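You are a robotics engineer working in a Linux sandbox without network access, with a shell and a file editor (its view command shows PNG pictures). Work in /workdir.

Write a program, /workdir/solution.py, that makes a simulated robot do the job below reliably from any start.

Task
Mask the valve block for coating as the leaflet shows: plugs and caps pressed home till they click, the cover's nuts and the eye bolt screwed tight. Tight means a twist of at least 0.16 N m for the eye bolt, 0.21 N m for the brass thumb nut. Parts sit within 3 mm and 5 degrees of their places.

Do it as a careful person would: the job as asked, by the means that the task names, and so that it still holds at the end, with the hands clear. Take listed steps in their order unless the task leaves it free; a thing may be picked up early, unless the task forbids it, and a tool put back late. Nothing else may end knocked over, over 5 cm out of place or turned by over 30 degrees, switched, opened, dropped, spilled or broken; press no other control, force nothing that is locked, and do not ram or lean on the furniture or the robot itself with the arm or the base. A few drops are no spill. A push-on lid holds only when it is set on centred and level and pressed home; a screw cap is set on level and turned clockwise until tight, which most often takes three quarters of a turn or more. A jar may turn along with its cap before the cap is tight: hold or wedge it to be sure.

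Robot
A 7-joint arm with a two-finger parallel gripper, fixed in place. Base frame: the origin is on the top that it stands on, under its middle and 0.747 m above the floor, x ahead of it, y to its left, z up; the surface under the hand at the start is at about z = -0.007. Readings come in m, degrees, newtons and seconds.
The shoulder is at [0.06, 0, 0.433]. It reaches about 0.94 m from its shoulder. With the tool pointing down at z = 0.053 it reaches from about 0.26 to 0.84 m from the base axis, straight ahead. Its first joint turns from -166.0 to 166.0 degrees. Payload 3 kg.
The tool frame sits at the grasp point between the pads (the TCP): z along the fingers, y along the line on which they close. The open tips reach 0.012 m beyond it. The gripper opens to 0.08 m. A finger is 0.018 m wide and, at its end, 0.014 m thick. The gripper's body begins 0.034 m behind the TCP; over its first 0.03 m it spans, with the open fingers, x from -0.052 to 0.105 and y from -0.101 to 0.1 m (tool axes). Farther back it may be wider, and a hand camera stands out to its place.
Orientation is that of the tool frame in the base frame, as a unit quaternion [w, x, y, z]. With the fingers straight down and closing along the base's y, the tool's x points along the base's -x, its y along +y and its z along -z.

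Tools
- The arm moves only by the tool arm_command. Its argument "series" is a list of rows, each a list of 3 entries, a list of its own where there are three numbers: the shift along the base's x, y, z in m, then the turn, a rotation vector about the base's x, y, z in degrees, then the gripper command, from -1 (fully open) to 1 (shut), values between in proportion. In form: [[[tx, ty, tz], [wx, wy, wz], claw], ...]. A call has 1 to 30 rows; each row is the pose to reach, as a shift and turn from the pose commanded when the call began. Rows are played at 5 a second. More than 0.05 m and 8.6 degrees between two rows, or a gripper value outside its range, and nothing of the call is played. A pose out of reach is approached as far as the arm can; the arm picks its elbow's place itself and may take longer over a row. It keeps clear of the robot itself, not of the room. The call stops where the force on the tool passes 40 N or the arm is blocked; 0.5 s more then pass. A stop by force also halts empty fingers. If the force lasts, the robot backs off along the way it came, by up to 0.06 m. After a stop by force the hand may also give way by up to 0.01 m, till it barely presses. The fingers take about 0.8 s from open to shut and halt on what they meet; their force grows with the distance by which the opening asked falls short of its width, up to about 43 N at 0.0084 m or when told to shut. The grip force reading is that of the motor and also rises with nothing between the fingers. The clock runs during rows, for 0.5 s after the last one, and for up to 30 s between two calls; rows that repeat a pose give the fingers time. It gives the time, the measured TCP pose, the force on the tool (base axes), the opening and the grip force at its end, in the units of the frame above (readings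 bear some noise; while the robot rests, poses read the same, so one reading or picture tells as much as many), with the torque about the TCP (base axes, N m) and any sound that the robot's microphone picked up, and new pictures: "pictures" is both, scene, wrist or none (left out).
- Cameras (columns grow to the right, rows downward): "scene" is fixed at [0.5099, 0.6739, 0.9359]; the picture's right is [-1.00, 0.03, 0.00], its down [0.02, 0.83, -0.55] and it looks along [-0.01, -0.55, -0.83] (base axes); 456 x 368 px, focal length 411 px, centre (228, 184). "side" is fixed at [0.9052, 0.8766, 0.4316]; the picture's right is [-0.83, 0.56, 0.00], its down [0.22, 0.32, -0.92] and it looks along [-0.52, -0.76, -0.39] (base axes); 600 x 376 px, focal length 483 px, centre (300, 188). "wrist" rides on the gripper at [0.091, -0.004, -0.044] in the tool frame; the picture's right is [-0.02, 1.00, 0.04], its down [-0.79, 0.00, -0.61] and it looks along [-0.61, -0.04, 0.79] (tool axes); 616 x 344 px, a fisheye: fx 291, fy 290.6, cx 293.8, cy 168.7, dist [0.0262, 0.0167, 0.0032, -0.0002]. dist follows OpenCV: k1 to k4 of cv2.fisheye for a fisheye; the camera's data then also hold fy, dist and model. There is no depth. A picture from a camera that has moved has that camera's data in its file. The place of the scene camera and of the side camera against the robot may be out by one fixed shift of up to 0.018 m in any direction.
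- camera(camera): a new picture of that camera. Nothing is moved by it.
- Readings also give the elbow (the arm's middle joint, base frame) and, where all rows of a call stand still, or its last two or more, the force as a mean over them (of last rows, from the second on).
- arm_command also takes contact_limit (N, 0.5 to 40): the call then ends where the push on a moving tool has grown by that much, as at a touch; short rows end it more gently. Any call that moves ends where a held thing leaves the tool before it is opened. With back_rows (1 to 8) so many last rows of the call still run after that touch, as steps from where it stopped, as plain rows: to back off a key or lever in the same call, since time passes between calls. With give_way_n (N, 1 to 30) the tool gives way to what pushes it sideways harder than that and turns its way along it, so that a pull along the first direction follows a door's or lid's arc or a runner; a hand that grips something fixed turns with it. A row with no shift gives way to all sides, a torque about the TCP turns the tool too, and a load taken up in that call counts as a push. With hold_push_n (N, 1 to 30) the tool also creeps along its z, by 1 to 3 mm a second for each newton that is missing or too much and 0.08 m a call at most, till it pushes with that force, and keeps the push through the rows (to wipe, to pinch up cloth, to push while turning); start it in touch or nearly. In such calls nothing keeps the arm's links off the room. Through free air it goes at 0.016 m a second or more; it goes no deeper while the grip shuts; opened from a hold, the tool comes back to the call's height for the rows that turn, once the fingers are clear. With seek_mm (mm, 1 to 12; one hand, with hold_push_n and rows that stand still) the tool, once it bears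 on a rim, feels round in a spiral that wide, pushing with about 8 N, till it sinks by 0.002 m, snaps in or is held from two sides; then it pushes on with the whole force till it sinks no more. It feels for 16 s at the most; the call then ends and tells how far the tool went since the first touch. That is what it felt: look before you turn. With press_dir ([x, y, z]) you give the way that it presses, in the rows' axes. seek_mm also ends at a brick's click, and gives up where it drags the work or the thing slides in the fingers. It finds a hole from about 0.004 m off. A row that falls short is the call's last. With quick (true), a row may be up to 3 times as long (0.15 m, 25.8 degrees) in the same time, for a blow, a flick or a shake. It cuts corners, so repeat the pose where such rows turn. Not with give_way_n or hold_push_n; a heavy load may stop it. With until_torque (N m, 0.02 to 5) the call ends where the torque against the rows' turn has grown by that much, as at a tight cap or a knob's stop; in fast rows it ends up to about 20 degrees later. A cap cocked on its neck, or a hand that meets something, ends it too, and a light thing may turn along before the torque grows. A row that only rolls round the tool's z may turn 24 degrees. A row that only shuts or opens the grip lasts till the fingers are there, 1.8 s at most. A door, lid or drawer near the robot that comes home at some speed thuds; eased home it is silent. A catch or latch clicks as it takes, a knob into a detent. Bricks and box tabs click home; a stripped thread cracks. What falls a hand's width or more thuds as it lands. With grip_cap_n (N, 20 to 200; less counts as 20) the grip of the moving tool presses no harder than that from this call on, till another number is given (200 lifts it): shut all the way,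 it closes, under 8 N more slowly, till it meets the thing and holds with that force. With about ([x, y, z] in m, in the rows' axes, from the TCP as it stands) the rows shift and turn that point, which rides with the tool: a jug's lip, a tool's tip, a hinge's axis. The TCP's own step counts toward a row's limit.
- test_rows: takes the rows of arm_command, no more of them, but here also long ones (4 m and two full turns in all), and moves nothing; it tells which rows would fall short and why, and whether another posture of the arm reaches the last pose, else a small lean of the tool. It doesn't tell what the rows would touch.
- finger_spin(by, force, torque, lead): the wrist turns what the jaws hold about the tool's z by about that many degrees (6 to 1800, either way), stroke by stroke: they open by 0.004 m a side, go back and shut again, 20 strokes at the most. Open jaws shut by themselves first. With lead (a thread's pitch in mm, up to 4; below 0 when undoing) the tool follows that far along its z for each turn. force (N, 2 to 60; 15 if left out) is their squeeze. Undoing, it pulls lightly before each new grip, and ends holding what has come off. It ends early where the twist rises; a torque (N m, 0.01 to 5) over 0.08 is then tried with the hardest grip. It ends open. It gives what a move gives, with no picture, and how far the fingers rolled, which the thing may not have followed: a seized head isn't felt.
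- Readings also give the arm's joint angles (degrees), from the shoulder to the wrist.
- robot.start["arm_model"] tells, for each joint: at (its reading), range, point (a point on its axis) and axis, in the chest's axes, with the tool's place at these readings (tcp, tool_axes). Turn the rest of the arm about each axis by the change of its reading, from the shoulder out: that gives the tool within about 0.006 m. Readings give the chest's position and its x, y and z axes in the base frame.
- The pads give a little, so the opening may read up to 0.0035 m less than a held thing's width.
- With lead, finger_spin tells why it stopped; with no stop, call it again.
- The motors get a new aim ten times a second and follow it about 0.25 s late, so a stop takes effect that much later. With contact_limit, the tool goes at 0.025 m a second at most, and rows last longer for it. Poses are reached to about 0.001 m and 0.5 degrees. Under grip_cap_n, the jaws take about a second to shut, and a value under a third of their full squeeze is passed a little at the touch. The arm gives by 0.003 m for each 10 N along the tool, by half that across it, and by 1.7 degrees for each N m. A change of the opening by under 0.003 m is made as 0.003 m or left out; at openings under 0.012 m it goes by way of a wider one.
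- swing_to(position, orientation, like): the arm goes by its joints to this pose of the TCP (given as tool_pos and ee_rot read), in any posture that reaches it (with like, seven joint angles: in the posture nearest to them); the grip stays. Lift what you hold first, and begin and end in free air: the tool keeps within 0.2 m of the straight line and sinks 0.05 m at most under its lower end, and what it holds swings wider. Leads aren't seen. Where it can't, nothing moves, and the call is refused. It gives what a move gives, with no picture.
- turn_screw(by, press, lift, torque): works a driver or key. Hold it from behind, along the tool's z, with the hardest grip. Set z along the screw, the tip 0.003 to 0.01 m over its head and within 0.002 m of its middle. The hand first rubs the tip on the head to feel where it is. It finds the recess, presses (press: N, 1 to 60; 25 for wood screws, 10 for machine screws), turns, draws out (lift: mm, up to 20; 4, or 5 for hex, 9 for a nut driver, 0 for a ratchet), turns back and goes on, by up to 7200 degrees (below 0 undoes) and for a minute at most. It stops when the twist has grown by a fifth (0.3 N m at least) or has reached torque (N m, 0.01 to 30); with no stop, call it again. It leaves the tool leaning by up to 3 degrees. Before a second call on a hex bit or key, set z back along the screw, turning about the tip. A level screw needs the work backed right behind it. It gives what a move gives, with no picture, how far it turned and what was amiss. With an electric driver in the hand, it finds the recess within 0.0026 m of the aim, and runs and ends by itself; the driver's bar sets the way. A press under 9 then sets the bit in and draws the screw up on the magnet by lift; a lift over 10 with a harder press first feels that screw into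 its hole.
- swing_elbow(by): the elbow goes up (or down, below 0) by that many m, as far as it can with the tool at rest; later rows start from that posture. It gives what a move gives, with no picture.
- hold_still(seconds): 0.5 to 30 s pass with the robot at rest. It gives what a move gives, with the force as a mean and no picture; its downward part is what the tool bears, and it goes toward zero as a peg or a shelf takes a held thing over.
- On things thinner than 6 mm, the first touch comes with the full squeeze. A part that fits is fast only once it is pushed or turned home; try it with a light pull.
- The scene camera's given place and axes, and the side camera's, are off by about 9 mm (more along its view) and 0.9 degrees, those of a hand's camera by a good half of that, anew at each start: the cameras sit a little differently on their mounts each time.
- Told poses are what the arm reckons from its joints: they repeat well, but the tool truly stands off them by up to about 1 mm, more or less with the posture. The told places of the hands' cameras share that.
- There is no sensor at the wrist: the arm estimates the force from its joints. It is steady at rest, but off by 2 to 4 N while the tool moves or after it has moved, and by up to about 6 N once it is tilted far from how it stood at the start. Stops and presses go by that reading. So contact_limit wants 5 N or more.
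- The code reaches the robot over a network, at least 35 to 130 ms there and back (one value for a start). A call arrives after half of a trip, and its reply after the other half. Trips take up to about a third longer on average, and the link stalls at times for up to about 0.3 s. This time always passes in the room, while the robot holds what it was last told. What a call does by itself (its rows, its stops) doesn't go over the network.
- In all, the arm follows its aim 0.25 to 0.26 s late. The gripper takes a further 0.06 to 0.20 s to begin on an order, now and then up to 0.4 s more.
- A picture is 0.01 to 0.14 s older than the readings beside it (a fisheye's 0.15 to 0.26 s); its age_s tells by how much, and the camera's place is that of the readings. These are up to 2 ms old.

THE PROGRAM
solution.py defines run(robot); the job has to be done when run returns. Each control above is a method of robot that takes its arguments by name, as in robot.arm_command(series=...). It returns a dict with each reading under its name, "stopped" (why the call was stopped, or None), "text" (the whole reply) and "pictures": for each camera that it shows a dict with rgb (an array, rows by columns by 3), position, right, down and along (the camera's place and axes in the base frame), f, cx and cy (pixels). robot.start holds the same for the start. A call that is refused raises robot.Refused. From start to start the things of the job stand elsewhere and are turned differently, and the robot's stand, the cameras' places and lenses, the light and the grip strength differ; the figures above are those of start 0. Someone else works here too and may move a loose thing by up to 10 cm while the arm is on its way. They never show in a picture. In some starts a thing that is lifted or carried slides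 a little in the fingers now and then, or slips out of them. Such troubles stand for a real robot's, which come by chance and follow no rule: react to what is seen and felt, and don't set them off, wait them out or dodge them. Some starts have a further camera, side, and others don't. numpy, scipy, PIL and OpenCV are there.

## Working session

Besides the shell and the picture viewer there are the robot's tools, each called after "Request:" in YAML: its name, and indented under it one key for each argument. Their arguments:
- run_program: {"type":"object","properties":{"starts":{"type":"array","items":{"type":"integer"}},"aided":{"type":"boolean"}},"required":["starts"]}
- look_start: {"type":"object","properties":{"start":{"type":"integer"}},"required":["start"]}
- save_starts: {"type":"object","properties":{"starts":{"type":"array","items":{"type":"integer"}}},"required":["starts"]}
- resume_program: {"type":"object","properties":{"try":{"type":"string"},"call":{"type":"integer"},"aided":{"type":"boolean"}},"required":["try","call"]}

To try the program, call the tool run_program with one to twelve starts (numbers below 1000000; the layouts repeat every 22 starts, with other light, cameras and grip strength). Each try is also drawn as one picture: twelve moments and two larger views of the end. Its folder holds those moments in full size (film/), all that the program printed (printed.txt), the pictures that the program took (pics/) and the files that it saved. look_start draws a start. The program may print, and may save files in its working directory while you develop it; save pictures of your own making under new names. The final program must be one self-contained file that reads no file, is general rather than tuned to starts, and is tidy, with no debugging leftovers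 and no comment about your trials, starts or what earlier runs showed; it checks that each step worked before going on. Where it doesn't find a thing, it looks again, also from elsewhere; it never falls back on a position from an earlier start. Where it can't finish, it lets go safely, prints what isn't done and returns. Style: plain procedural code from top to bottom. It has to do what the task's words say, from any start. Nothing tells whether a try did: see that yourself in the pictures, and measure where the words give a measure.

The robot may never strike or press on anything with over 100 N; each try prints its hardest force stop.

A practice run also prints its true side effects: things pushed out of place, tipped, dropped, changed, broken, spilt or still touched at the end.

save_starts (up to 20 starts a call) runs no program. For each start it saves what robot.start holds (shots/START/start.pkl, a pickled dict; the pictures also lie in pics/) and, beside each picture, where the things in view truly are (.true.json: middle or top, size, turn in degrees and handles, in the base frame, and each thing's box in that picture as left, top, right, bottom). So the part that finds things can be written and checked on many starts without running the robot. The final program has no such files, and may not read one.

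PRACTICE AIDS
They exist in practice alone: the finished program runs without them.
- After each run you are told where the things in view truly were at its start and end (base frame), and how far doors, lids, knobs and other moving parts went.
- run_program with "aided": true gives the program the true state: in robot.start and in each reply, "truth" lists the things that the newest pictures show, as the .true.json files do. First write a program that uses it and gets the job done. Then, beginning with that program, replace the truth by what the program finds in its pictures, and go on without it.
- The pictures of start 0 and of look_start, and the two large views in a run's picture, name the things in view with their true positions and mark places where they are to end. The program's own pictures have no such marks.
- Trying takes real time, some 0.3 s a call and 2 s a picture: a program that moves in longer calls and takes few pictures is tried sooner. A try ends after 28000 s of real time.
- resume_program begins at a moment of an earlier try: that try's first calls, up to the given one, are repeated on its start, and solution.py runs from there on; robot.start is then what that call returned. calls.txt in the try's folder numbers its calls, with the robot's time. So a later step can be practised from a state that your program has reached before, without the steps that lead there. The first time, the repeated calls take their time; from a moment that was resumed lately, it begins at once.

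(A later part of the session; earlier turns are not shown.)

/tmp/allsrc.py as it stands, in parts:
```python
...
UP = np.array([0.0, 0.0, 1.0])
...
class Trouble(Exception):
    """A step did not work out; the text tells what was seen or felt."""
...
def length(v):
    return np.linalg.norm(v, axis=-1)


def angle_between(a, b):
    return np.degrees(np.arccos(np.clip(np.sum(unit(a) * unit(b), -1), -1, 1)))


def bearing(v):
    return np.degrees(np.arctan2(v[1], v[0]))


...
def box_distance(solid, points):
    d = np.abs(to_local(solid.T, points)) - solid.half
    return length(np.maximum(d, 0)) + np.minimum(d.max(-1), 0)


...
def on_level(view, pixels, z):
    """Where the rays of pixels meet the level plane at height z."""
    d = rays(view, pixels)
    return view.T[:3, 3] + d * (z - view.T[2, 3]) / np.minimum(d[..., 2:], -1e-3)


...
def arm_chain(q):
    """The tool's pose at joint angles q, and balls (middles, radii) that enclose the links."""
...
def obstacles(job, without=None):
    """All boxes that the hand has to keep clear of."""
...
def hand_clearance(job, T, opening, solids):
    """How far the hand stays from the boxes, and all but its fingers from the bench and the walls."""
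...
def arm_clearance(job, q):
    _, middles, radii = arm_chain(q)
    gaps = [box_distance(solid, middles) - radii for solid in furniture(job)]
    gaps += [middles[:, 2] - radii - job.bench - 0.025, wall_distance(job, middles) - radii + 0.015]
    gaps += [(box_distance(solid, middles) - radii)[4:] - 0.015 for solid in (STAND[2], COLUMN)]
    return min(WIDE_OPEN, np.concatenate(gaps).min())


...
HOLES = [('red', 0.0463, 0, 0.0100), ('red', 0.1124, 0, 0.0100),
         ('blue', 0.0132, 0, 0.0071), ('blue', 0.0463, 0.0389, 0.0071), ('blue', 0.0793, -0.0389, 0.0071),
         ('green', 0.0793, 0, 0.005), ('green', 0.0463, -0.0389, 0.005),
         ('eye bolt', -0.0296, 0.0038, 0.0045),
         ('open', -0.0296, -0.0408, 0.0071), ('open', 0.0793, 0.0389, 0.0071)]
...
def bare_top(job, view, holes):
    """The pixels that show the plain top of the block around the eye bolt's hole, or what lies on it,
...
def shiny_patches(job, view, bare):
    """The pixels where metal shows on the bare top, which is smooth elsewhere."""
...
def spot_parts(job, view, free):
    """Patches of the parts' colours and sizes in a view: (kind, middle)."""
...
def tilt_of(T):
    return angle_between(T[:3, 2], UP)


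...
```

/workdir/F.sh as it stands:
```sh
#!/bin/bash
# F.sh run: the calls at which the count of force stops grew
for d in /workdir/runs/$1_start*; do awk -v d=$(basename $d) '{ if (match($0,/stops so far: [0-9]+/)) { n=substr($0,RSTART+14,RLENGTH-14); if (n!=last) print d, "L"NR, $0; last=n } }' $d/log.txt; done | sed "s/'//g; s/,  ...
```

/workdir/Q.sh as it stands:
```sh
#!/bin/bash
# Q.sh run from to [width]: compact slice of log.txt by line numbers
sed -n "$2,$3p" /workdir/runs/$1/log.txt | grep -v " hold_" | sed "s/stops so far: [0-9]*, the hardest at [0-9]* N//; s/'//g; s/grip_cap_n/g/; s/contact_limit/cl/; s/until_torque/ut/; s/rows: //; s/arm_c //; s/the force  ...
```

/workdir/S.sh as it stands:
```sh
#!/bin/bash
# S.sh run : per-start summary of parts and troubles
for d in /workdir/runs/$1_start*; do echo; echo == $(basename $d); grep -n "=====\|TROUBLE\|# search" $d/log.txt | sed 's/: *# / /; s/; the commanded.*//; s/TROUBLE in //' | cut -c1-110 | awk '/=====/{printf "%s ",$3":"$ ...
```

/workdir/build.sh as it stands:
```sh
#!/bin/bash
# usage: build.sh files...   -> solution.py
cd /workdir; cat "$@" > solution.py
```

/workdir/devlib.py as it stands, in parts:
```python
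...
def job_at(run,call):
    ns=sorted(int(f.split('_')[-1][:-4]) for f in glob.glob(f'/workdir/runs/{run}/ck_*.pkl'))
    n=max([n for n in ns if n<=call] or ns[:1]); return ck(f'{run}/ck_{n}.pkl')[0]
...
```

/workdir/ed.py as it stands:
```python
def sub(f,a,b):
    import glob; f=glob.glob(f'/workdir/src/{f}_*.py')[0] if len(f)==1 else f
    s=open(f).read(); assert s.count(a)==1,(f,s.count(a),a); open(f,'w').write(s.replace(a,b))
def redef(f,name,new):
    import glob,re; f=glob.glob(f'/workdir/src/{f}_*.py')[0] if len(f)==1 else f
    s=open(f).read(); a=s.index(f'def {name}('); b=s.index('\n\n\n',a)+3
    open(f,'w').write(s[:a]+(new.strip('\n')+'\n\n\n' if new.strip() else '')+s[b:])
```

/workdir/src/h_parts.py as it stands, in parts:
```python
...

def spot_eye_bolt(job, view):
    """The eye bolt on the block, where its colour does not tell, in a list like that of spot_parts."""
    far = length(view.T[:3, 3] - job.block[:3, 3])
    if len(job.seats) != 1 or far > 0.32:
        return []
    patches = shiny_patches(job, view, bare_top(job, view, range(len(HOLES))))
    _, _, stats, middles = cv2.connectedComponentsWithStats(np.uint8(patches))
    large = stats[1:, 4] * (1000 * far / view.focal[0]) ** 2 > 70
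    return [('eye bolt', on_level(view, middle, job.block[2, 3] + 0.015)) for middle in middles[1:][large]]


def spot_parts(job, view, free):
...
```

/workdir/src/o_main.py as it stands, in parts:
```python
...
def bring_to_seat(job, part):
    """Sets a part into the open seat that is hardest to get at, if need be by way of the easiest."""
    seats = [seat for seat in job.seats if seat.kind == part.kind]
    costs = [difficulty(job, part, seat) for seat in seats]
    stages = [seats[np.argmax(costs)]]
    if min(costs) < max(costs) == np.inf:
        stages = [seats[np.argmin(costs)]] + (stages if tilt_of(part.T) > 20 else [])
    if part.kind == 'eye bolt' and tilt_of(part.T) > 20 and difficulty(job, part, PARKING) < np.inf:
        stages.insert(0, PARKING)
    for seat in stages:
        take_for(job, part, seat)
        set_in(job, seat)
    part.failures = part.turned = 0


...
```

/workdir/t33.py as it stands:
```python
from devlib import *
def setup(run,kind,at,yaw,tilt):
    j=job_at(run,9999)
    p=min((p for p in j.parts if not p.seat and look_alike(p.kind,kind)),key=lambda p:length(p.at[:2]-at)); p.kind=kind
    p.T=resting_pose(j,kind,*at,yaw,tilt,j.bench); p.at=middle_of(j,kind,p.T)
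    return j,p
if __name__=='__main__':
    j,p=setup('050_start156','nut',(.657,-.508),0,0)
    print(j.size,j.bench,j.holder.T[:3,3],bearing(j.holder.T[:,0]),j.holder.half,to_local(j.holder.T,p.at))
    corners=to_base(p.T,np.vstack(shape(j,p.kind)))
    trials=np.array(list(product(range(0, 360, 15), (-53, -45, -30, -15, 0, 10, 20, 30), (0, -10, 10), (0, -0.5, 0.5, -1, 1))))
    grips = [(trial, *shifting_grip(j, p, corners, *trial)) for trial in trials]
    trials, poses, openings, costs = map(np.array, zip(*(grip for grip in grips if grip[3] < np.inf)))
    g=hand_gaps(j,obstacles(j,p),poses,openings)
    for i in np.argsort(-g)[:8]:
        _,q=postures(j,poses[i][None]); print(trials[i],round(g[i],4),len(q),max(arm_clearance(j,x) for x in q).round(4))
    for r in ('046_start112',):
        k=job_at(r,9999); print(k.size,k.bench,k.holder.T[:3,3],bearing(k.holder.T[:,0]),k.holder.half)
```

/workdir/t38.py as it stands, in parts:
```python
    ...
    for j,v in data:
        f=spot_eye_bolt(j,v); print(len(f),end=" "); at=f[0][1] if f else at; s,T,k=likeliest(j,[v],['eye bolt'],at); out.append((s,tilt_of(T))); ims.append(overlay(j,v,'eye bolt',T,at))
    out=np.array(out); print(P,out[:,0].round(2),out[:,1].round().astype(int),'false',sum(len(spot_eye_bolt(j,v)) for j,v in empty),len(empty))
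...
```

```bash
cd /workdir && cat > e_.py <<'EOF'
from ed import *
redef('h','spot_eye_bolt','''
def spot_eye_bolt(job, view):
    """The eye bolt on the block, where its colour does not tell, in a list like that of spot_parts."""
    sight = view.T[:3, 3] - job.block[:3, 3]
    if len(job.seats) != 1 or length(sight) > 0.32 or angle_between(sight, np.array([UP, -view.T[:3, 2]])).max() > 40:
        return []
    patches = shiny_patches(job, view, bare_top(job, view, range(len(HOLES))))
    _, _, stats, middles = cv2.connectedComponentsWithStats(np.uint8(patches))
    largest = np.argmax(np.r_[70, stats[1:, 4] * (1000 * length(sight) / view.focal[0]) ** 2])
    return [('eye bolt', on_level(view, middles[largest], job.block[2, 3] + 0.015))] if largest else []
''')
sub('o',"""    stages = [seats[np.argmax(costs)]]
    if min(costs) < max(costs) == np.inf:""","""    if min(costs) == np.inf:
        raise Trouble(f'the hand cannot get at the place of the {part.kind}')
    stages = [seats[np.argmax(costs)]]
    if max(costs) == np.inf:""")
EOF
python3 e_.py; python3 t38.py; grep "^613" runs/050_start164/calls.txt | cut -c1-400; cat > t39.py <<'EOF'
from t33 import *
j=job_at('050_start164',613); j.opening=.017
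print(j.block[:3,3],bearing(j.block[:,0]),j.holder.T[:3,3],j.holder.half,j.bench)
a=np.array([-4,41,27,163,-28,6,-122.]); b=np.array([-1,41,32,151,-33,30,-132.])
S=obstacles(j)
for s in np.arange(0,3.1,.5):
    q=a+s*(b-a); T,m,r=arm_chain(q); print(s,T[:3,3].round(3),round(tilt_of(T)),round(arm_clearance(j,q),3),round(hand_clearance(j,T,.017,S),3),min((round((box_distance(x,m)-r).min(),3),i) for i,x in enumerate(S) if i>3))
EOF
python3 t39.py
```

```text
0 613 1051.4 s swing_to
[0.4124 0.3479 0.0308] -103.04341371088752 [0.3088 0.0252 0.0034] [0.0792 0.0439 0.0101] -0.006735489076678713
0.0 [0.186 0.197 0.05 ] 151 0.02 0.014 (np.float64(0.094), 29)
0.5 [0.201 0.205 0.047] 150 0.03 0.013 (np.float64(0.086), 10)
1.0 [0.222 0.212 0.049] 148 0.03 -0.0 (np.float64(0.071), 10)
1.5 [0.247 0.218 0.057] 146 0.03 -0.002 (np.float64(0.067), 10)
2.0 [0.276 0.224 0.072] 143 0.03 0.001 (np.float64(0.071), 38)
2.5 [0.308 0.232 0.096] 139 0.03 0.013 (np.float64(0.086), 27)
3.0 [0.339 0.24  0.127] 134 0.03 0.03 (np.float64(0.107), 30)Traceback (most recent call last):
  File "/workdir/t38.py", line 17, in <module>
    f=spot_eye_bolt(j,v); print(len(f),end=" "); at=f[0][1] if f else at; s,T,k=likeliest(j,[v],['eye bolt'],at); out.append((s,tilt_of(T))); ims.append(overlay(j,v,'eye bolt',T,at))
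                                                                      ^^
NameError: name 'at' is not defined. Did you mean: 'fat'?
```

```bash
cd /workdir && sed -i 's/^best=0/best=0; at=middle_of(data[0][0],"eye bolt",seat_pose(data[0][0],PARKING))/' t38.py && python3 t38.py && ./build.sh src/*.py dev_tail.py
```

```text
0 1 1 1 1 1 1 1 1 1 1 1 (0.04, 0.55, 2, 3) [0.84 0.9  0.93 0.73 0.87 0.7  0.81 0.72 0.74 0.84 0.82 0.83] [  0   0   0   0   0   0   0 101   0   0 101 101] false 0 30
```

Request:
run_program:
  starts: [178,179,180,181,182,183,184,185,186,187,188,189]

```text
start 178: the program ran to its end; ended at 2140 s after 1317 calls; force stops 0; side effects: none; picture: runs/052_start178/film.png
truly, at the start (base frame, m): flange cover middle [0.287, -0.007, -0.002], turned -30.0 degrees; red masking plug middle [0.498, -0.478, 0.004], turned 132.0 degrees; red masking plug middle [0.53, -0.553, 0.004], turned 13.0 degrees; blue masking plug middle [0.641, -0.575, 0.0], turned 6.0 degrees; blue masking plug middle [0.695, -0.403, 0.0], turned 25.0 degrees; blue masking plug middle [0.619, -0.388, 0.0], turned 139.0 degrees; green masking plug middle [0.4, -0.329, -0.001], turned -42.0 degrees; green masking plug middle [0.542, -0.618, -0.001], turned 135.0 degrees; yellow stud cap middle [0.265, -0.196, -0.001], turned -102.0 degrees; yellow stud cap middle [0.289, -0.341, -0.001], turned 68.0 degrees; yellow stud cap middle [0.137, -0.178, -0.001], turned 80.0 degrees; yellow stud cap middle [0.595, -0.573, -0.001], turned -80.0 degrees; brass thumb nut middle [0.296, -0.232, 0.0], turned 151.0 degrees; brass thumb nut middle [0.656, -0.508, 0.0], turned -144.0 degrees; eye bolt middle [0.317, -0.42, -0.001], turned -30.0 degrees; valve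 block middle [0.448, -0.197, 0.026], turned -37.0 degrees
truly, at the end (base frame, m): flange cover middle [0.37, -0.138, 0.041], turned 143.0 degrees; red masking plug middle [0.538, -0.265, 0.035], turned 27.0 degrees; red masking plug middle [0.484, -0.225, 0.035], turned -96.0 degrees; blue masking plug middle [0.508, -0.194, 0.035], turned -18.0 degrees; blue masking plug middle [0.458, -0.205, 0.035], turned -152.0 degrees; blue masking plug middle [0.488, -0.276, 0.035], turned -168.0 degrees; green masking plug middle [0.511, -0.245, 0.035], turned -70.0 degrees; green masking plug middle [0.461, -0.256, 0.035], turned -71.0 degrees; yellow stud cap middle [0.434, -0.238, 0.044], turned -88.0 degrees; yellow stud cap middle [0.483, -0.173, 0.044], turned -109.0 degrees; yellow stud cap middle [0.513, -0.298, 0.043], turned 153.0 degrees; yellow stud cap middle [0.562, -0.232, 0.043], turned -173.0 degrees; brass thumb nut middle [0.348, -0.167, 0.056], turned -10.0 degrees; brass thumb nut middle [0.39, -0.11, 0.056], turned -174.0 degrees; eye bolt middle [0.426, -0.176, 0.044], turned -104.0 degrees; valve block middle [0.447, -0.197, 0.026], turned -37.0 degrees
Trying again, since a swing ended short: the held thing left the tool; the commanded pose is now the measured one.
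Trying again, since no cap is to be made out where one was seen.
Trying again, since no cap is to be made out where one was seen.
Trying again, since no cap is to be made out where one was seen.
Trying again, since no cap is to be made out where one was seen.
Trying again, since no cap is to be made out where one was seen.
Trying again, since a swing ended short: the held thing left the tool; the commanded pose is now the measured one.

start 179: the program ran to its end; ended at 1990 s after 1173 calls; force stops 2, the hardest at 45 N; side effects: none; picture: runs/052_start179/film.png
truly, at the start (base frame, m): flange cover middle [0.413, 0.329, -0.001], turned 84.0 degrees; red masking plug middle [0.46, -0.387, 0.006], turned 141.0 degrees; red masking plug middle [0.271, -0.367, 0.006], turned -123.0 degrees; blue masking plug middle [0.139, -0.274, 0.002], turned 171.0 degrees; blue masking plug middle [0.221, -0.43, 0.002], turned -111.0 degrees; blue masking plug middle [0.407, -0.335, 0.002], turned -15.0 degrees; green masking plug middle [0.408, -0.536, 0.0], turned 161.0 degrees; green masking plug middle [0.27, -0.105, 0.0], turned 143.0 degrees; yellow stud cap middle [0.329, 0.104, 0.0], turned -122.0 degrees; yellow stud cap middle [0.224, 0.115, 0.0], turned -152.0 degrees; yellow stud cap middle [0.478, -0.44, 0.0], turned -135.0 degrees; yellow stud cap middle [0.161, -0.08, 0.0], turned 29.0 degrees; brass thumb nut middle [0.226, -0.254, 0.001], turned -119.0 degrees; brass thumb nut middle [0.174, -0.119, 0.001], turned -131.0 degrees; eye bolt middle [0.25, -0.53, 0.0], turned -72.0 degrees; leaflet middle [0.586, -0.07, 0.135], turned -83.0 degrees
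truly, at the end (base frame, m): flange cover middle [0.351, 0.016, 0.046], turned -86.0 degrees; red masking plug middle [0.364, -0.208, 0.039], turned -40.0 degrees; red masking plug middle [0.36, -0.138, 0.039], turned -35.0 degrees; blue masking plug middle [0.358, -0.103, 0.039], turned 52.0 degrees; blue masking plug middle [0.321, -0.175, 0.039], turned -179.0 degrees; blue masking plug middle [0.401, -0.135, 0.039], turned -98.0 degrees; green masking plug middle [0.362, -0.173, 0.039], turned 174.0 degrees; green masking plug middle [0.319, -0.14, 0.039], turned -171.0 degrees; yellow stud cap middle [0.314, -0.105, 0.047], turned 52.0 degrees; yellow stud cap middle [0.408, -0.206, 0.047], turned 172.0 degrees; yellow stud cap middle [0.321, -0.211, 0.049], turned 131.0 degrees; yellow stud cap middle [0.401, -0.1, 0.047], turned 161.0 degrees; brass thumb nut middle [0.388, 0.017, 0.061], turned 95.0 degrees; brass thumb nut middle [0.314, 0.013, 0.061], turned 130.0 degrees; eye bolt middle [0.359, -0.057, 0.048], turned -28.0 degrees; valve block middle [0.357, -0.088, 0.029], turned -87.0 degrees
Trying again, since the blue no longer lies as it did.

start 180: the program ran to its end; ended at 1849 s after 1147 calls; force stops 3, the hardest at 54 N; side effects: none; picture: runs/052_start180/film.png
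truly, at the start (base frame, m): flange cover middle [0.151, 0.466, 0.002], turned -60.0 degrees; red masking plug middle [0.652, -0.117, 0.008], turned -24.0 degrees; red masking plug middle [0.494, -0.146, 0.008], turned 116.0 degrees; blue masking plug middle [0.36, -0.079, 0.005], turned -43.0 degrees; blue masking plug middle [0.703, 0.034, 0.005], turned 93.0 degrees; blue masking plug middle [0.578, -0.072, 0.005], turned -93.0 degrees; green masking plug middle [0.596, 0.122, 0.003], turned 16.0 degrees; green masking plug middle [0.23, 0.144, 0.003], turned -128.0 degrees; yellow stud cap middle [0.232, 0.068, 0.003], turned 152.0 degrees; yellow stud cap middle [0.715, -0.127, 0.003], turned 2.0 degrees; yellow stud cap middle [0.291, 0.051, 0.003], turned -61.0 degrees; yellow stud cap middle [0.155, 0.222, 0.003], turned 37.0 degrees; brass thumb nut middle [0.071, 0.324, 0.004], turned 79.0 degrees; brass thumb nut middle [0.594, -0.13, 0.004], turned -92.0 degrees; eye bolt middle [0.385, -0.003, 0.003], turned -163.0 degrees; plug holder middle [0.53, 0.04, 0.006], turned 136.0 degrees
truly, at the end (base frame, m): flange cover middle [0.277, 0.307, 0.045], turned -52.0 degrees; red masking plug middle [0.403, 0.146, 0.039], turned 44.0 degrees; red masking plug middle [0.363, 0.197, 0.039], turned -29.0 degrees; blue masking plug middle [0.353, 0.148, 0.039], turned 28.0 degrees; blue masking plug middle [0.393, 0.22, 0.039], turned -3.0 degrees; blue masking plug middle [0.343, 0.222, 0.039], turned 35.0 degrees; green masking plug middle [0.383, 0.171, 0.039], turned 27.0 degrees; green masking plug middle [0.333, 0.173, 0.039], turned -65.0 degrees; yellow stud cap middle [0.374, 0.247, 0.046], turned -34.0 degrees; yellow stud cap middle [0.434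, 0.171, 0.046], turned -131.0 degrees; yellow stud cap middle [0.312, 0.197, 0.046], turned -20.0 degrees; yellow stud cap middle [0.371, 0.121, 0.046], turned 118.0 degrees; brass thumb nut middle [0.249, 0.286, 0.059], turned 31.0 degrees; brass thumb nut middle [0.303, 0.328, 0.059], turned -8.0 degrees; eye bolt middle [0.32, 0.257, 0.047], turned -137.0 degrees; valve block middle [0.335, 0.232, 0.029], turned -52.0 degrees
Trying again, since the cap no longer lies as it did.
Trying again, since the cap no longer lies as it did.
Trying again, since the cap no longer lies as it did.

start 181: the program ran to its end; ended at 1884 s after 1142 calls; force stops 2, the hardest at 40 N; side effects: none; picture: runs/052_start181/film.png
truly, at the start (base frame, m): flange cover middle [0.13, 0.399, 0.001], turned -35.0 degrees; red masking plug middle [0.41, -0.144, 0.007], turned 58.0 degrees; red masking plug middle [0.333, -0.098, 0.007], turned 124.0 degrees; blue masking plug middle [0.371, -0.222, 0.003], turned 153.0 degrees; blue masking plug middle [0.648, -0.11, 0.003], turned 111.0 degrees; blue masking plug middle [0.56, -0.088, 0.003], turned -23.0 degrees; green masking plug middle [0.7, -0.266, 0.002], turned -148.0 degrees; green masking plug middle [0.261, -0.016, 0.002], turned -132.0 degrees; yellow stud cap middle [0.369, -0.078, 0.002], turned 110.0 degrees; yellow stud cap middle [0.27, 0.053, 0.002], turned 135.0 degrees; yellow stud cap middle [0.255, 0.114, 0.002], turned 27.0 degrees; yellow stud cap middle [0.483, -0.2, 0.002], turned -66.0 degrees; brass thumb nut middle [0.353, 0.299, 0.003], turned 42.0 degrees; brass thumb nut middle [0.36, -0.348, 0.003], turned -94.0 degrees; eye bolt middle [0.678, -0.326, 0.002],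 turned 173.0 degrees; valve block middle [0.419, 0.039, 0.028], turned -41.0 degrees
truly, at the end (base frame, m): flange cover middle [0.346, 0.101, 0.043], turned -41.0 degrees; red masking plug middle [0.451, 0.01, 0.037], turned 112.0 degrees; red masking plug middle [0.5, -0.032, 0.037], turned -113.0 degrees; blue masking plug middle [0.451, -0.04, 0.037], turned -44.0 degrees; blue masking plug middle [0.476, 0.038, 0.037], turned -22.0 degrees; blue masking plug middle [0.427, 0.031, 0.037], turned 91.0 degrees; green masking plug middle [0.475, -0.011, 0.037], turned -37.0 degrees; green masking plug middle [0.427, -0.019, 0.037], turned -33.0 degrees; yellow stud cap middle [0.453, 0.061, 0.045], turned 132.0 degrees; yellow stud cap middle [0.401, 0.001, 0.045], turned 135.0 degrees; yellow stud cap middle [0.526, -0.002, 0.045], turned -93.0 degrees; yellow stud cap middle [0.474, -0.062, 0.045], turned -179.0 degrees; brass thumb nut middle [0.323, 0.075, 0.058], turned 92.0 degrees; brass thumb nut middle [0.367, 0.127, 0.058], turned 58.0 degrees; eye bolt middle [0.398, 0.061, 0.045], turned 37.0 degrees; valve block middle [0.417, 0.039, 0.028], turned -41.0 degrees

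start 182: the program ran to its end; ended at 1769 s after 1067 calls; force stops 1, the hardest at 40 N; side effects: none; picture: runs/052_start182/film.png
truly, at the start (base frame, m): flange cover middle [0.25, 0.398, 0.004], turned 4.0 degrees; red masking plug middle [0.63, -0.409, 0.01], turned -100.0 degrees; red masking plug middle [0.841, -0.267, 0.01], turned -37.0 degrees; blue masking plug middle [0.455, -0.256, 0.007], turned 173.0 degrees; blue masking plug middle [0.684, -0.296, 0.007], turned 132.0 degrees; blue masking plug middle [0.591, -0.336, 0.007], turned -123.0 degrees; green masking plug middle [0.751, -0.122, 0.005], turned -30.0 degrees; green masking plug middle [0.599, -0.248, 0.005], turned 107.0 degrees; yellow stud cap middle [0.714, -0.394, 0.005], turned 57.0 degrees; yellow stud cap middle [0.413, -0.133, 0.005], turned 8.0 degrees; yellow stud cap middle [0.407, -0.079, 0.005], turned 83.0 degrees; yellow stud cap middle [0.47, -0.179, 0.005], turned -90.0 degrees; brass thumb nut middle [0.347, -0.042, 0.006], turned -80.0 degrees; brass thumb nut middle [0.868, -0.181, 0.006], turned -81.0 degrees; eye bolt middle [0.755, -0.354, 0.005], turned -93.0 degrees; leaflet middle [0.651, 0.212, 0.122], turned -45.0 degrees
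truly, at the end (base frame, m): flange cover middle [0.425, 0.064, 0.046], turned -40.0 degrees; red masking plug middle [0.532, -0.026, 0.04], turned -33.0 degrees; red masking plug middle [0.58, -0.067, 0.04], turned 53.0 degrees; blue masking plug middle [0.507, -0.005, 0.04], turned 68.0 degrees; blue masking plug middle [0.556, 0.003, 0.04], turned -13.0 degrees; blue masking plug middle [0.532, -0.075, 0.04], turned -43.0 degrees; green masking plug middle [0.556, -0.046, 0.04], turned -36.0 degrees; green masking plug middle [0.507, -0.054, 0.04], turned -28.0 degrees; yellow stud cap middle [0.555, -0.097, 0.048], turned 21.0 degrees; yellow stud cap middle [0.482, -0.035, 0.049], turned -155.0 degrees; yellow stud cap middle [0.533, 0.025, 0.048], turned -152.0 degrees; yellow stud cap middle [0.606, -0.037, 0.048], turned -43.0 degrees; brass thumb nut middle [0.403, 0.038, 0.061], turned 171.0 degrees; brass thumb nut middle [0.447, 0.09, 0.061], turned 54.0 degrees; eye bolt middle [0.478, 0.025, 0.049], turned 101.0 degrees; valve block middle [0.497, 0.004, 0.031], turned -40.0 degrees

start 183: the program ran to its end; ended at 2053 s after 1283 calls; force stops 0; side effects: none; picture: runs/052_start183/film.png
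truly, at the start (base frame, m): flange cover middle [0.14, 0.353, 0.003], turned -157.0 degrees; red masking plug middle [0.696, 0.142, 0.009], turned -110.0 degrees; red masking plug middle [0.809, 0.262, 0.009], turned -145.0 degrees; blue masking plug middle [0.555, 0.342, 0.006], turned 120.0 degrees; blue masking plug middle [0.756, 0.315, 0.006], turned -108.0 degrees; blue masking plug middle [0.579, 0.22, 0.006], turned -76.0 degrees; green masking plug middle [0.749, 0.373, 0.004], turned 82.0 degrees; green masking plug middle [0.468, 0.242, 0.004], turned -17.0 degrees; yellow stud cap middle [0.311, 0.231, 0.005], turned -89.0 degrees; yellow stud cap middle [0.358, 0.098, 0.005], turned -91.0 degrees; yellow stud cap middle [0.655, 0.437, 0.005], turned 45.0 degrees; yellow stud cap middle [0.383, 0.248, 0.005], turned -59.0 degrees; brass thumb nut middle [0.433, 0.176, 0.006], turned 82.0 degrees; brass thumb nut middle [0.189, 0.179, 0.006], turned -71.0 degrees; eye bolt middle [0.618, 0.156, 0.005], turned -178.0 degrees; leaflet middle [0.277, 0.641, 0.132], turned -2.0 degrees
truly, at the end (base frame, m): flange cover middle [0.285, 0.402, 0.045], turned 166.0 degrees; red masking plug middle [0.42, 0.369, 0.04], turned 34.0 degrees; red masking plug middle [0.482, 0.354, 0.04], turned 50.0 degrees; blue masking plug middle [0.389, 0.377, 0.04], turned 118.0 degrees; blue masking plug middle [0.429, 0.406, 0.04], turned -17.0 degrees; blue masking plug middle [0.442, 0.325, 0.04], turned -40.0 degrees; green masking plug middle [0.451, 0.362, 0.04], turned -31.0 degrees; green masking plug middle [0.411, 0.333, 0.04], turned -6.0 degrees; yellow stud cap middle [0.379, 0.339, 0.047], turned 173.0 degrees; yellow stud cap middle [0.491, 0.393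, 0.047], turned -132.0 degrees; yellow stud cap middle [0.472, 0.316, 0.047], turned -97.0 degrees; yellow stud cap middle [0.398, 0.415, 0.047], turned 91.0 degrees; brass thumb nut middle [0.293, 0.435, 0.06], turned -11.0 degrees; brass thumb nut middle [0.277, 0.37, 0.06], turned 159.0 degrees; eye bolt middle [0.35, 0.391, 0.048], turned 97.0 degrees; valve block middle [0.376, 0.38, 0.03], turned -14.0 degrees
Trying again, since the cap is not to be seen between the fingers.
Trying again, since the cap does not go onto its stud.
Trying again, since the cap does not go onto its stud.
Trying again, since the cap does not go onto its stud.
Trying again, since a swing ended short: the held thing left the tool; the commanded pose is now the measured one.

start 184: the program ran to its end; ended at 1704 s after 1022 calls; force stops 1, the hardest at 40 N; side effects: none; picture: runs/052_start184/film.png
truly, at the start (base frame, m): flange cover middle [0.03, 0.369, -0.002], turned -22.0 degrees; red masking plug middle [0.644, 0.083, 0.004], turned -4.0 degrees; red masking plug middle [0.58, -0.013, 0.004], turned 91.0 degrees; blue masking plug middle [0.735, 0.094, 0.0], turned -77.0 degrees; blue masking plug middle [0.795, 0.098, 0.0], turned -79.0 degrees; blue masking plug middle [0.776, 0.195, 0.0], turned 136.0 degrees; green masking plug middle [0.49, 0.082, -0.001], turned -58.0 degrees; green masking plug middle [0.356, 0.374, -0.001], turned -34.0 degrees; yellow stud cap middle [0.267, 0.133, -0.001], turned -128.0 degrees; yellow stud cap middle [0.421, 0.043, -0.001], turned 69.0 degrees; yellow stud cap middle [0.159, 0.201, -0.001], turned 153.0 degrees; yellow stud cap middle [0.263, 0.022, -0.001], turned 165.0 degrees; brass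 thumb nut middle [0.389, 0.014, 0.0], turned 143.0 degrees; brass thumb nut middle [0.421, 0.156, 0.0], turned -178.0 degrees; eye bolt middle [0.778, 0.039, -0.001], turned -64.0 degrees; plug holder middle [0.646, 0.169, 0.002], turned -15.0 degrees
truly, at the end (base frame, m): flange cover middle [0.292, 0.284, 0.039], turned -15.0 degrees; red masking plug middle [0.485, 0.231, 0.034], turned -79.0 degrees; red masking plug middle [0.424, 0.248, 0.034], turned -26.0 degrees; blue masking plug middle [0.394, 0.256, 0.034], turned 86.0 degrees; blue masking plug middle [0.434, 0.283, 0.034], turned 9.0 degrees; blue masking plug middle [0.445, 0.203, 0.034], turned -95.0 degrees; green masking plug middle [0.414, 0.212, 0.034], turned -5.0 degrees; green masking plug middle [0.454, 0.239, 0.034], turned 71.0 degrees; yellow stud cap middle [0.404, 0.293, 0.041], turned 16.0 degrees; yellow stud cap middle [0.383, 0.218, 0.041], turned -16.0 degrees; yellow stud cap middle [0.475, 0.193, 0.041], turned 40.0 degrees; yellow stud cap middle [0.495, 0.268, 0.041], turned 172.0 degrees; brass thumb nut middle [0.301, 0.316, 0.054], turned -49.0 degrees; brass thumb nut middle [0.283, 0.252, 0.054], turned -20.0 degrees; eye bolt middle [0.355, 0.27, 0.042], turned 42.0 degrees; valve block middle [0.381, 0.259, 0.024], turned -15.0 degrees
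Trying again, since a swing ended short: the held thing left the tool; the commanded pose is now the measured one.

start 185: the program ran to its end; ended at 1789 s after 1064 calls; force stops 2, the hardest at 40 N; side effects: none; picture: runs/052_start185/film.png
truly, at the start (base frame, m): flange cover middle [0.031, 0.327, 0.003], turned -58.0 degrees; red masking plug middle [0.351, 0.025, 0.009], turned 173.0 degrees; red masking plug middle [0.829, 0.062, 0.009], turned -55.0 degrees; blue masking plug middle [0.731, -0.007, 0.006], turned -92.0 degrees; blue masking plug middle [0.643, 0.242, 0.006], turned -43.0 degrees; blue masking plug middle [0.54, 0.022, 0.006], turned 58.0 degrees; green masking plug middle [0.641, -0.022, 0.004], turned -152.0 degrees; green masking plug middle [0.478, 0.091, 0.004], turned 141.0 degrees; yellow stud cap middle [0.27, 0.087, 0.004], turned -136.0 degrees; yellow stud cap middle [0.199, 0.199, 0.004], turned 88.0 degrees; yellow stud cap middle [0.553, -0.082, 0.004], turned -48.0 degrees; brass thumb nut middle [0.85, 0.218, 0.005], turned -16.0 degrees; brass thumb nut middle [0.788, 0.027, 0.005], turned 41.0 degrees; eye bolt middle [0.609, 0.103, 0.004], turned -143.0 degrees; plug holder middle [0.677, 0.11, 0.007], turned -73.0 degrees
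truly, at the end (base frame, m): flange cover middle [0.275, 0.248, 0.045], turned -2.0 degrees; red masking plug middle [0.478, 0.241, 0.039], turned -18.0 degrees; red masking plug middle [0.414, 0.243, 0.039], turned 7.0 degrees; blue masking plug middle [0.444, 0.204, 0.039], turned -5.0 degrees; blue masking plug middle [0.382, 0.244, 0.039], turned 107.0 degrees; blue masking plug middle [0.415, 0.281, 0.039], turned -79.0 degrees; green masking plug middle [0.446, 0.242, 0.039], turned -22.0 degrees; green masking plug middle [0.412, 0.205, 0.039], turned -22.0 degrees; yellow stud cap middle [0.383, 0.284, 0.047], turned -134.0 degrees; yellow stud cap middle [0.38, 0.205, 0.047], turned 51.0 degrees; yellow stud cap middle [0.476, 0.201, 0.047], turned -45.0 degrees; yellow stud cap middle [0.479, 0.28, 0.047], turned 38.0 degrees; brass thumb nut middle [0.276, 0.282, 0.06], turned 24.0 degrees; brass thumb nut middle [0.273, 0.214, 0.06], turned 7.0 degrees; eye bolt middle [0.34, 0.25, 0.048], turned 135.0 degrees; valve block middle [0.369, 0.245, 0.03], turned -2.0 degrees

start 186: the program ran to its end; ended at 2137 s after 1264 calls; force stops 0; side effects: none; picture: runs/052_start186/film.png
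truly, at the start (base frame, m): flange cover middle [0.269, 0.604, 0.0], turned 22.0 degrees; red masking plug middle [0.32, -0.105, 0.006], turned 14.0 degrees; red masking plug middle [0.171, 0.131, 0.006], turned 147.0 degrees; blue masking plug middle [0.42, -0.032, 0.003], turned 96.0 degrees; blue masking plug middle [0.232, 0.314, 0.003], turned 73.0 degrees; blue masking plug middle [0.236, -0.104, 0.003], turned 29.0 degrees; green masking plug middle [0.188, 0.328, 0.001], turned -129.0 degrees; green masking plug middle [0.223, -0.032, 0.001], turned 27.0 degrees; yellow stud cap middle [0.252, 0.171, 0.001], turned -164.0 degrees; yellow stud cap middle [0.249, 0.414, 0.001], turned 166.0 degrees; yellow stud cap middle [0.484, 0.54, 0.001], turned 175.0 degrees; yellow stud cap middle [0.176, 0.198, 0.001], turned 82.0 degrees; brass thumb nut middle [0.561, 0.591, 0.002], turned -155.0 degrees; brass thumb nut middle [0.163, -0.036, 0.002], turned -92.0 degrees; eye bolt middle [0.448, 0.057, 0.001], turned 166.0 degrees; valve block middle [0.412, 0.349, 0.027], turned -104.0 degrees
truly, at the end (base frame, m): flange cover middle [0.434, 0.437, 0.042], turned 77.0 degrees; red masking plug middle [0.386, 0.241, 0.036], turned 14.0 degrees; red masking plug middle [0.401, 0.303, 0.036], turned 28.0 degrees; blue masking plug middle [0.438, 0.294, 0.036], turned -70.0 degrees; blue masking plug middle [0.409, 0.334, 0.036], turned 22.0 degrees; blue masking plug middle [0.357, 0.28, 0.036], turned 118.0 degrees; green masking plug middle [0.394, 0.272, 0.036], turned -107.0 degrees; green masking plug middle [0.365, 0.311, 0.036], turned 162.0 degrees; yellow stud cap middle [0.37, 0.343, 0.044], turned -117.0 degrees; yellow stud cap middle [0.447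, 0.325, 0.044], turned 165.0 degrees; yellow stud cap middle [0.425, 0.232, 0.044], turned 156.0 degrees; yellow stud cap middle [0.348, 0.25, 0.045], turned 98.0 degrees; brass thumb nut middle [0.4, 0.446, 0.057], turned -132.0 degrees; brass thumb nut middle [0.466, 0.43, 0.057], turned 86.0 degrees; eye bolt middle [0.422, 0.373, 0.044], turned 27.0 degrees; valve block middle [0.412, 0.347, 0.027], turned -103.0 degrees
Trying again, since a move ended short: stopped in row 1: the held thing left the tool; the commanded pose is now the measured one.
Trying again, since a move ended short: the hand is held back.
Trying again, since a move ended short: the hand is held back.

start 187: the program ran to its end; ended at 1768 s after 1069 calls; force stops 0; side effects: none; picture: runs/052_start187/film.png
truly, at the start (base frame, m): flange cover middle [-0.006, 0.559, 0.002], turned -80.0 degrees; red masking plug middle [0.495, 0.122, 0.008], turned -167.0 degrees; red masking plug middle [0.407, 0.068, 0.008], turned -111.0 degrees; blue masking plug middle [0.808, 0.205, 0.005], turned 39.0 degrees; blue masking plug middle [0.604, 0.211, 0.005], turned 26.0 degrees; blue masking plug middle [0.848, 0.019, 0.005], turned -44.0 degrees; green masking plug middle [0.66, 0.222, 0.003], turned 77.0 degrees; green masking plug middle [0.595, -0.011, 0.003], turned -34.0 degrees; yellow stud cap middle [0.847, 0.178, 0.004], turned 147.0 degrees; yellow stud cap middle [0.359, 0.117, 0.004], turned 0.0 degrees; yellow stud cap middle [0.414, 0.322, 0.004], turned -17.0 degrees; yellow stud cap middle [0.731, 0.338, 0.004], turned 9.0 degrees; brass thumb nut middle [0.596, 0.057, 0.005], turned 127.0 degrees; brass thumb nut middle [0.205, 0.279, 0.005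], turned 19.0 degrees; eye bolt middle [0.74, -0.041, 0.004], turned 122.0 degrees; valve block middle [0.431, 0.232, 0.029], turned -12.0 degrees
truly, at the end (base frame, m): flange cover middle [0.338, 0.249, 0.044], turned 168.0 degrees; red masking plug middle [0.533, 0.209, 0.038], turned 63.0 degrees; red masking plug middle [0.472, 0.222, 0.038], turned 50.0 degrees; blue masking plug middle [0.495, 0.179, 0.038], turned -114.0 degrees; blue masking plug middle [0.441, 0.228, 0.038], turned 83.0 degrees; blue masking plug middle [0.479, 0.258, 0.038], turned 30.0 degrees; green masking plug middle [0.503, 0.216, 0.038], turned 83.0 degrees; green masking plug middle [0.464, 0.186, 0.038], turned -2.0 degrees; yellow stud cap middle [0.526, 0.171, 0.046], turned 121.0 degrees; yellow stud cap middle [0.449, 0.266, 0.046], turned -96.0 degrees; yellow stud cap middle [0.433, 0.19, 0.046], turned -157.0 degrees; yellow stud cap middle [0.541, 0.247, 0.046], turned -100.0 degrees; brass thumb nut middle [0.331, 0.217, 0.058], turned 42.0 degrees; brass thumb nut middle [0.344, 0.282, 0.058], turned -77.0 degrees; eye bolt middle [0.402, 0.24, 0.046], turned -175.0 degrees; valve block middle [0.428, 0.231, 0.029], turned -12.0 degrees
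Trying again, since the cover no longer lies as it did.
Trying again, since no cover is to be made out where one was seen.

start 188: the program ran to its end; ended at 1796 s after 1065 calls; force stops 0; side effects: none; picture: runs/052_start188/film.png
truly, at the start (base frame, m): flange cover middle [0.847, 0.283, 0.004], turned -26.0 degrees; red masking plug middle [0.512, 0.27, 0.01], turned 68.0 degrees; red masking plug middle [0.268, 0.106, 0.01], turned 165.0 degrees; blue masking plug middle [0.596, 0.351, 0.006], turned 16.0 degrees; blue masking plug middle [0.417, 0.352, 0.006], turned -179.0 degrees; blue masking plug middle [0.51, 0.372, 0.006], turned 171.0 degrees; green masking plug middle [0.206, 0.142, 0.005], turned 59.0 degrees; green masking plug middle [0.215, 0.328, 0.005], turned -175.0 degrees; yellow stud cap middle [0.606, 0.249, 0.005], turned 139.0 degrees; yellow stud cap middle [0.132, 0.314, 0.005], turned -166.0 degrees; yellow stud cap middle [0.857, 0.062, 0.005], turned -3.0 degrees; yellow stud cap middle [0.31, 0.348, 0.005], turned 41.0 degrees; brass thumb nut middle [0.393, 0.443, 0.006], turned -141.0 degrees; brass thumb nut middle [0.218, 0.508, 0.006], turned -119.0 degrees; eye bolt middle [0.341, 0.145, 0.005], turned -128.0 degrees; valve block middle [0.547, 0.127, 0.031], turned 154.0 degrees
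truly, at the end (base frame, m): flange cover middle [0.63, 0.085, 0.046], turned -27.0 degrees; red masking plug middle [0.506, 0.147, 0.041], turned -90.0 degrees; red masking plug middle [0.448, 0.176, 0.041], turned 70.0 degrees; blue masking plug middle [0.489, 0.114, 0.041], turned 51.0 degrees; blue masking plug middle [0.494, 0.195, 0.041], turned 14.0 degrees; blue masking plug middle [0.534, 0.133, 0.041], turned 45.0 degrees; green masking plug middle [0.477, 0.162, 0.041], turned 135.0 degrees; green masking plug middle [0.522, 0.181, 0.041], turned 16.0 degrees; yellow stud cap middle [0.516, 0.098, 0.048], turned -167.0 degrees; yellow stud cap middle [0.466, 0.211, 0.049], turned -123.0 degrees; yellow stud cap middle [0.431, 0.141, 0.049], turned -26.0 degrees; yellow stud cap middle [0.552, 0.168, 0.048], turned 165.0 degrees; brass thumb nut middle [0.615, 0.055, 0.061], turned 88.0 degrees; brass thumb nut middle [0.645, 0.115, 0.061], turned 49.0 degrees; eye bolt middle [0.57, 0.111, 0.049], turned -77.0 degrees; valve block middle [0.546, 0.127, 0.031], turned 153.0 degrees

start 189: the program ran to its end; ended at 2140 s after 1331 calls; force stops 2, the hardest at 59 N; side effects: none; picture: runs/052_start189/film.png
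truly, at the start (base frame, m): flange cover middle [0.62, 0.447, 0.004], turned -50.0 degrees; red masking plug middle [0.068, 0.486, 0.01], turned 170.0 degrees; red masking plug middle [0.224, 0.498, 0.01], turned -166.0 degrees; blue masking plug middle [-0.01, 0.429, 0.006], turned 87.0 degrees; blue masking plug middle [-0.01, 0.255, 0.006], turned -111.0 degrees; blue masking plug middle [0.343, 0.466, 0.006], turned -164.0 degrees; green masking plug middle [0.12, 0.415, 0.005], turned -58.0 degrees; green masking plug middle [0.084, 0.385, 0.005], turned 171.0 degrees; yellow stud cap middle [0.749, 0.351, 0.005], turned 114.0 degrees; yellow stud cap middle [0.679, 0.267, 0.005], turned 35.0 degrees; yellow stud cap middle [0.273, 0.384, 0.005], turned -94.0 degrees; yellow stud cap middle [0.46, 0.405, 0.005], turned -149.0 degrees; brass thumb nut middle [0.041, 0.384, 0.006], turned -144.0 degrees; brass thumb nut middle [0.288, 0.434, 0.006], turned -60.0 degrees; eye bolt middle [0.189, 0.189, 0.005], turned 119.0 degrees; plug holder middle [0.124, 0.297, 0.008], turned -141.0 degrees
truly, at the end (base frame, m): flange cover middle [0.513, 0.258, 0.046], turned 0.0 degrees; red masking plug middle [0.309, 0.258, 0.04], turned 57.0 degrees; red masking plug middle [0.373, 0.258, 0.04], turned 58.0 degrees; blue masking plug middle [0.341, 0.296, 0.04], turned 49.0 degrees; blue masking plug middle [0.373, 0.22, 0.04], turned 102.0 degrees; blue masking plug middle [0.405, 0.258, 0.04], turned 71.0 degrees; green masking plug middle [0.341, 0.258, 0.04], turned -176.0 degrees; green masking plug middle [0.373, 0.296, 0.04], turned 176.0 degrees; yellow stud cap middle [0.309, 0.298, 0.048], turned -12.0 degrees; yellow stud cap middle [0.309, 0.218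, 0.048], turned 24.0 degrees; yellow stud cap middle [0.405, 0.297, 0.048], turned 30.0 degrees; yellow stud cap middle [0.405, 0.218, 0.048], turned 171.0 degrees; brass thumb nut middle [0.513, 0.292, 0.061], turned 59.0 degrees; brass thumb nut middle [0.513, 0.224, 0.061], turned 83.0 degrees; eye bolt middle [0.447, 0.254, 0.049], turned -22.0 degrees; valve block middle [0.419, 0.258, 0.031], turned 180.0 degrees
Trying again, since a swing ended short: the held thing left the tool; the commanded pose is now the measured one.
Trying again, since a swing ended short: the held thing left the tool; the commanded pose is now the measured one.
Trying again, since a swing ended short: the held thing left the tool; the commanded pose is now the measured one.
Trying again, since the hand could not rise: stopped in row 1: the held thing left the tool; the commanded pose is now the measured one.
Trying again, since a swing ended short: the held thing left the tool; the commanded pose is now the measured one.
```

```bash
cd /workdir && mkdir -p good && cp -r src good/src052; for s in 179 180 189; do grep -n "passed its limit at \(4[3-9]\|[5-9][0-9]\)" runs/052_start$s/log.txt | grep -v TROUBLE | cut -d: -f1 | while read n; do echo "== $s L$n"; ./Q.sh 052_start$s $((n-4)) $((n+1)) 170; done; done; ./S.sh 052 | grep -v "^$" | cut -c1-200 | grep -A8 "178\|180\|183\|186\|187" | grep -v "^red.*bolt:[0-9]* $\|^--"
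```

```text
== 179 L233
276 450.5 swing {q: [-44 23 -7 156 119 59 -180] dq: 0 err: .6} [.3642 -.2089 .1244] F [-3.3 1.0 -.1] M .03 o .0207 .0
277 453.0 swing {q: [-31 20 8 163 47 -4 -175] dq: 5 err: .4} [.3203 -.1775 .1082] F [-3.6 -4.5 -1.2] M -.17 o .0207 .1
278 454.2 {g: 200 (2 [0 0 0] .0 1.0)} [.3203 -.1775 .1082] F [-3.7 -4.6 -1.1] M -.17 o .0 32.2
281 457.7 {cl: 10 (8 [.0 .0 -35.0] .0 1.0)} [.3208 -.1773 .0734] F [-2.6 -1.3 -.8] M .07 o .0 31.8
282 459.5 {cl: 20 (16 [.0 .0 -15.0] .0 1.0)} [.3205 -.1774 .07] F [-2.2 -2.2 .5] M .01 o .0 .1 heard: snap  stopped in row 7: the force on the tool passed its limit at 45
283 460.9 {(4 [.0 .0 40.0] .0 1.0)} [.3204 -.1767 .1111] F [-3.6 -2.0 -1.8] M .04 o .0 .0 
== 180 L330
358 551.8 swing {q: [30 20 12 165 42 -6 -150] dq: 6 err: .8} [.321 .1625 .1069] F [-.7 -.2 -1.9] M .06 o .0193 .3 
359 553.0 {g: 200 (2 [0 0 0] .0 1.0)} [.3218 .1624 .1068] F [-.6 1.1 -.9] M .05 o .0 25.3 
362 556.4 {cl: 10 (8 [.0 .0 -35.0] .0 1.0)} [.3215 .1622 .0716] F [-1.7 -.2 -.6] M .08 o .0 24.9 
363 558.8 {cl: 20 (16 [.0 .0 -15.0] .0 1.0)} [.3219 .1622 .0678] F [-1.3 -1.8 -.5] M .07 o .0002 .1 heard: snap  stopped in row 9: the force on the tool passed its limit 
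364 560.1 {(4 [.0 .0 40.0] .0 1.0)} [.3219 .1625 .1065] F [-2.4 -2.2 1.2] M .1 o .0 .1 
== 180 L570
578 903.3 swing {q: [55 22 0 149 -2 5 -50] dq: 2 err: .5} [.3099 .3563 .1254] F [-1.9 .7 .9] M -.08 o .0281 .0 
579 904.3 swing {q: [56 24 0 156 -2 0 -48] dq: 2 err: .2} [.2704 .3112 .0953] F [-.6 .7 -1.0] M -.08 o .0281 .1 
580 906.7 {cl: 10 (9 [.0 .0 -40.0] .0 .3)} [.2704 .3113 .0555] F [-3.6 -1.6 -.7] M .09 o .0281 .1 
581 908.0 {g: 200 (2 [0 0 0] .0 1.0)} [.27 .3112 .0554] F [-4.4 -2.2 .1] M .08 o .0072 33.9 
582 911.0 {(11 [34.2 20.8 .0] .0 1.0)} [.3041 .3306 .0507] F [.6 -2.3 1.6] M .13 o .007 33.8  stopped in row 11: the force on the tool passed its limit at 54 N (the readi
583 912.4 {g: 200 (2 [0 0 0] .0 .3)} [.3031 .3299 .0511] F [-1.1 .3 .7] M .03 o .0281 .1 
== 189 L376
385 627.0 {cl: 10 (8 [.0 .0 -35.0] .0 1.0)} [.3742 .2956 .0734] F [.5 -1.8 .9] M .04 o .0 32.0 
386 630.2 {cl: 20 (16 [.0 .0 -15.0] .0 1.0)} [.3743 .2959 .0701] F [.0 -1.3 .8] M -.08 o .0 32.3  stopped in row 13: touch
387 631.5 {(4 [.0 .0 40.0] .0 1.0)} [.3737 .2951 .11] F [1.0 -1.5 1.4] M -.17 o .0 32.1 
388 633.7 {cl: 10 (8 [-.6 -.1 -36.5] .2 1.0)} [.3732 .296 .0736] F [.4 -.4 1.0] M -.08 o .0 32.0 
389 636.7 {cl: 28 (16 [.0 .0 -15.0] .0 1.0)} [.3733 .2959 .0691] F [-.3 .5 .5] M -.12 o .0 .0 heard: snap  stopped in row 13: the force on the tool passed its limit at 59
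390 638.0 {(4 [.0 .0 40.0] .0 1.0)} [.3734 .2957 .1082] F [1.8 -1.4 .1] M -.18 o .0 .0 
== 052_start178
red:46 red:104 blue:146 blue:205 blue:265 green:327 green:384 cap:442 cap:520 cap:585 
  L549 lay_down a swing ended short: the held thing left the tool | 
  L556 inspect no cap is to be made out where one was seen | cap:722 cover:819 nut:842 nut:938 +++++++eye:1157 
  L1083 set_in a swing ended short: the held thing left the tool | 
== 052_start179
red:42 red:102 blue:162 blue:218 
  L187 pick the blue no longer lies as it did | blue:288 green:364 green:421 cap:474 cap:572 cap:666 cap:750 cover:811 nut:839 nut:950 eye:1051 
== 052_start180
red:42 red:94 blue:150 blue:204 blue:258 green:313 green:369 cap:406 cap:493 cap:568 
  L601 pick the cap no longer lies as it did | cap:709 ++cover:840 nut:861 nut:954 eye:1030 
== 052_start181
red:42 red:102 blue:159 blue:217 blue:279 green:341 green:377 cap:446 cap:535 cap:627 cap:718 cover:789 nut:811 nut:905 eye:1002 
== 052_start182
red:43 red:77 blue:137 blue:190 blue:241 green:312 green:347 cap:400 cap:480 cap:564 cap:631 cover:712 nut:732 nut:835 eye:933 
== 052_start183
red:42 red:96 blue:152 blue:209 blue:265 green:343 green:400 cap:456 cap:534 cap:597 
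  L577 cap_slide the cap is not to be seen between the fingers | 
  L673 set_in the cap does not go onto its stud | ++cap:904 cover:946 nut:966 nut:1063 eye:1159 
  L1062 lay_down a swing ended short: the held thing left the tool | 
== 052_start184
red:43 red:77 blue:113 blue:167 blue:222 green:277 green:314 cap:375 cap:468 cap:529 cap:597 cover:683 nut:703 nut:808 eye:901 
  L924 set_in a swing ended short: the held thing left the tool | 
== 052_start185
== 052_start186
red:45 red:101 blue:157 blue:215 blue:272 green:351 green:388 cap:457 cap:528 cap:618 
  L604 set_in a move ended short: stopped in row 1: the held thing left the tool | cap:779 cover:845 nut:869 nut:974 
  L891 pick a move ended short: the hand is held back | +eye:1145 
== 052_start187
red:42 red:100 blue:135 blue:192 blue:246 green:305 green:364 cap:416 cap:482 cap:559 cap:666 cover:726 
  L652 pick the cover no longer lies as it did | 
  L679 inspect no cover is to be made out where one was seen | nut:784 nut:875 eye:965 
== 052_start188
red:43 red:95 blue:149 blue:202 blue:256 green:310 green:344 cap:400 cap:481 cap:545 cap:632 cover:719 nut:756 nut:848 eye:933 
== 052_start189
red:43 red:78 blue:112 blue:171 blue:227 green:282 green:337 cap:394 cap:461 cap:629 cap:722 
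  L756 lay_down a swing ended short: the held thing left the tool | +
```

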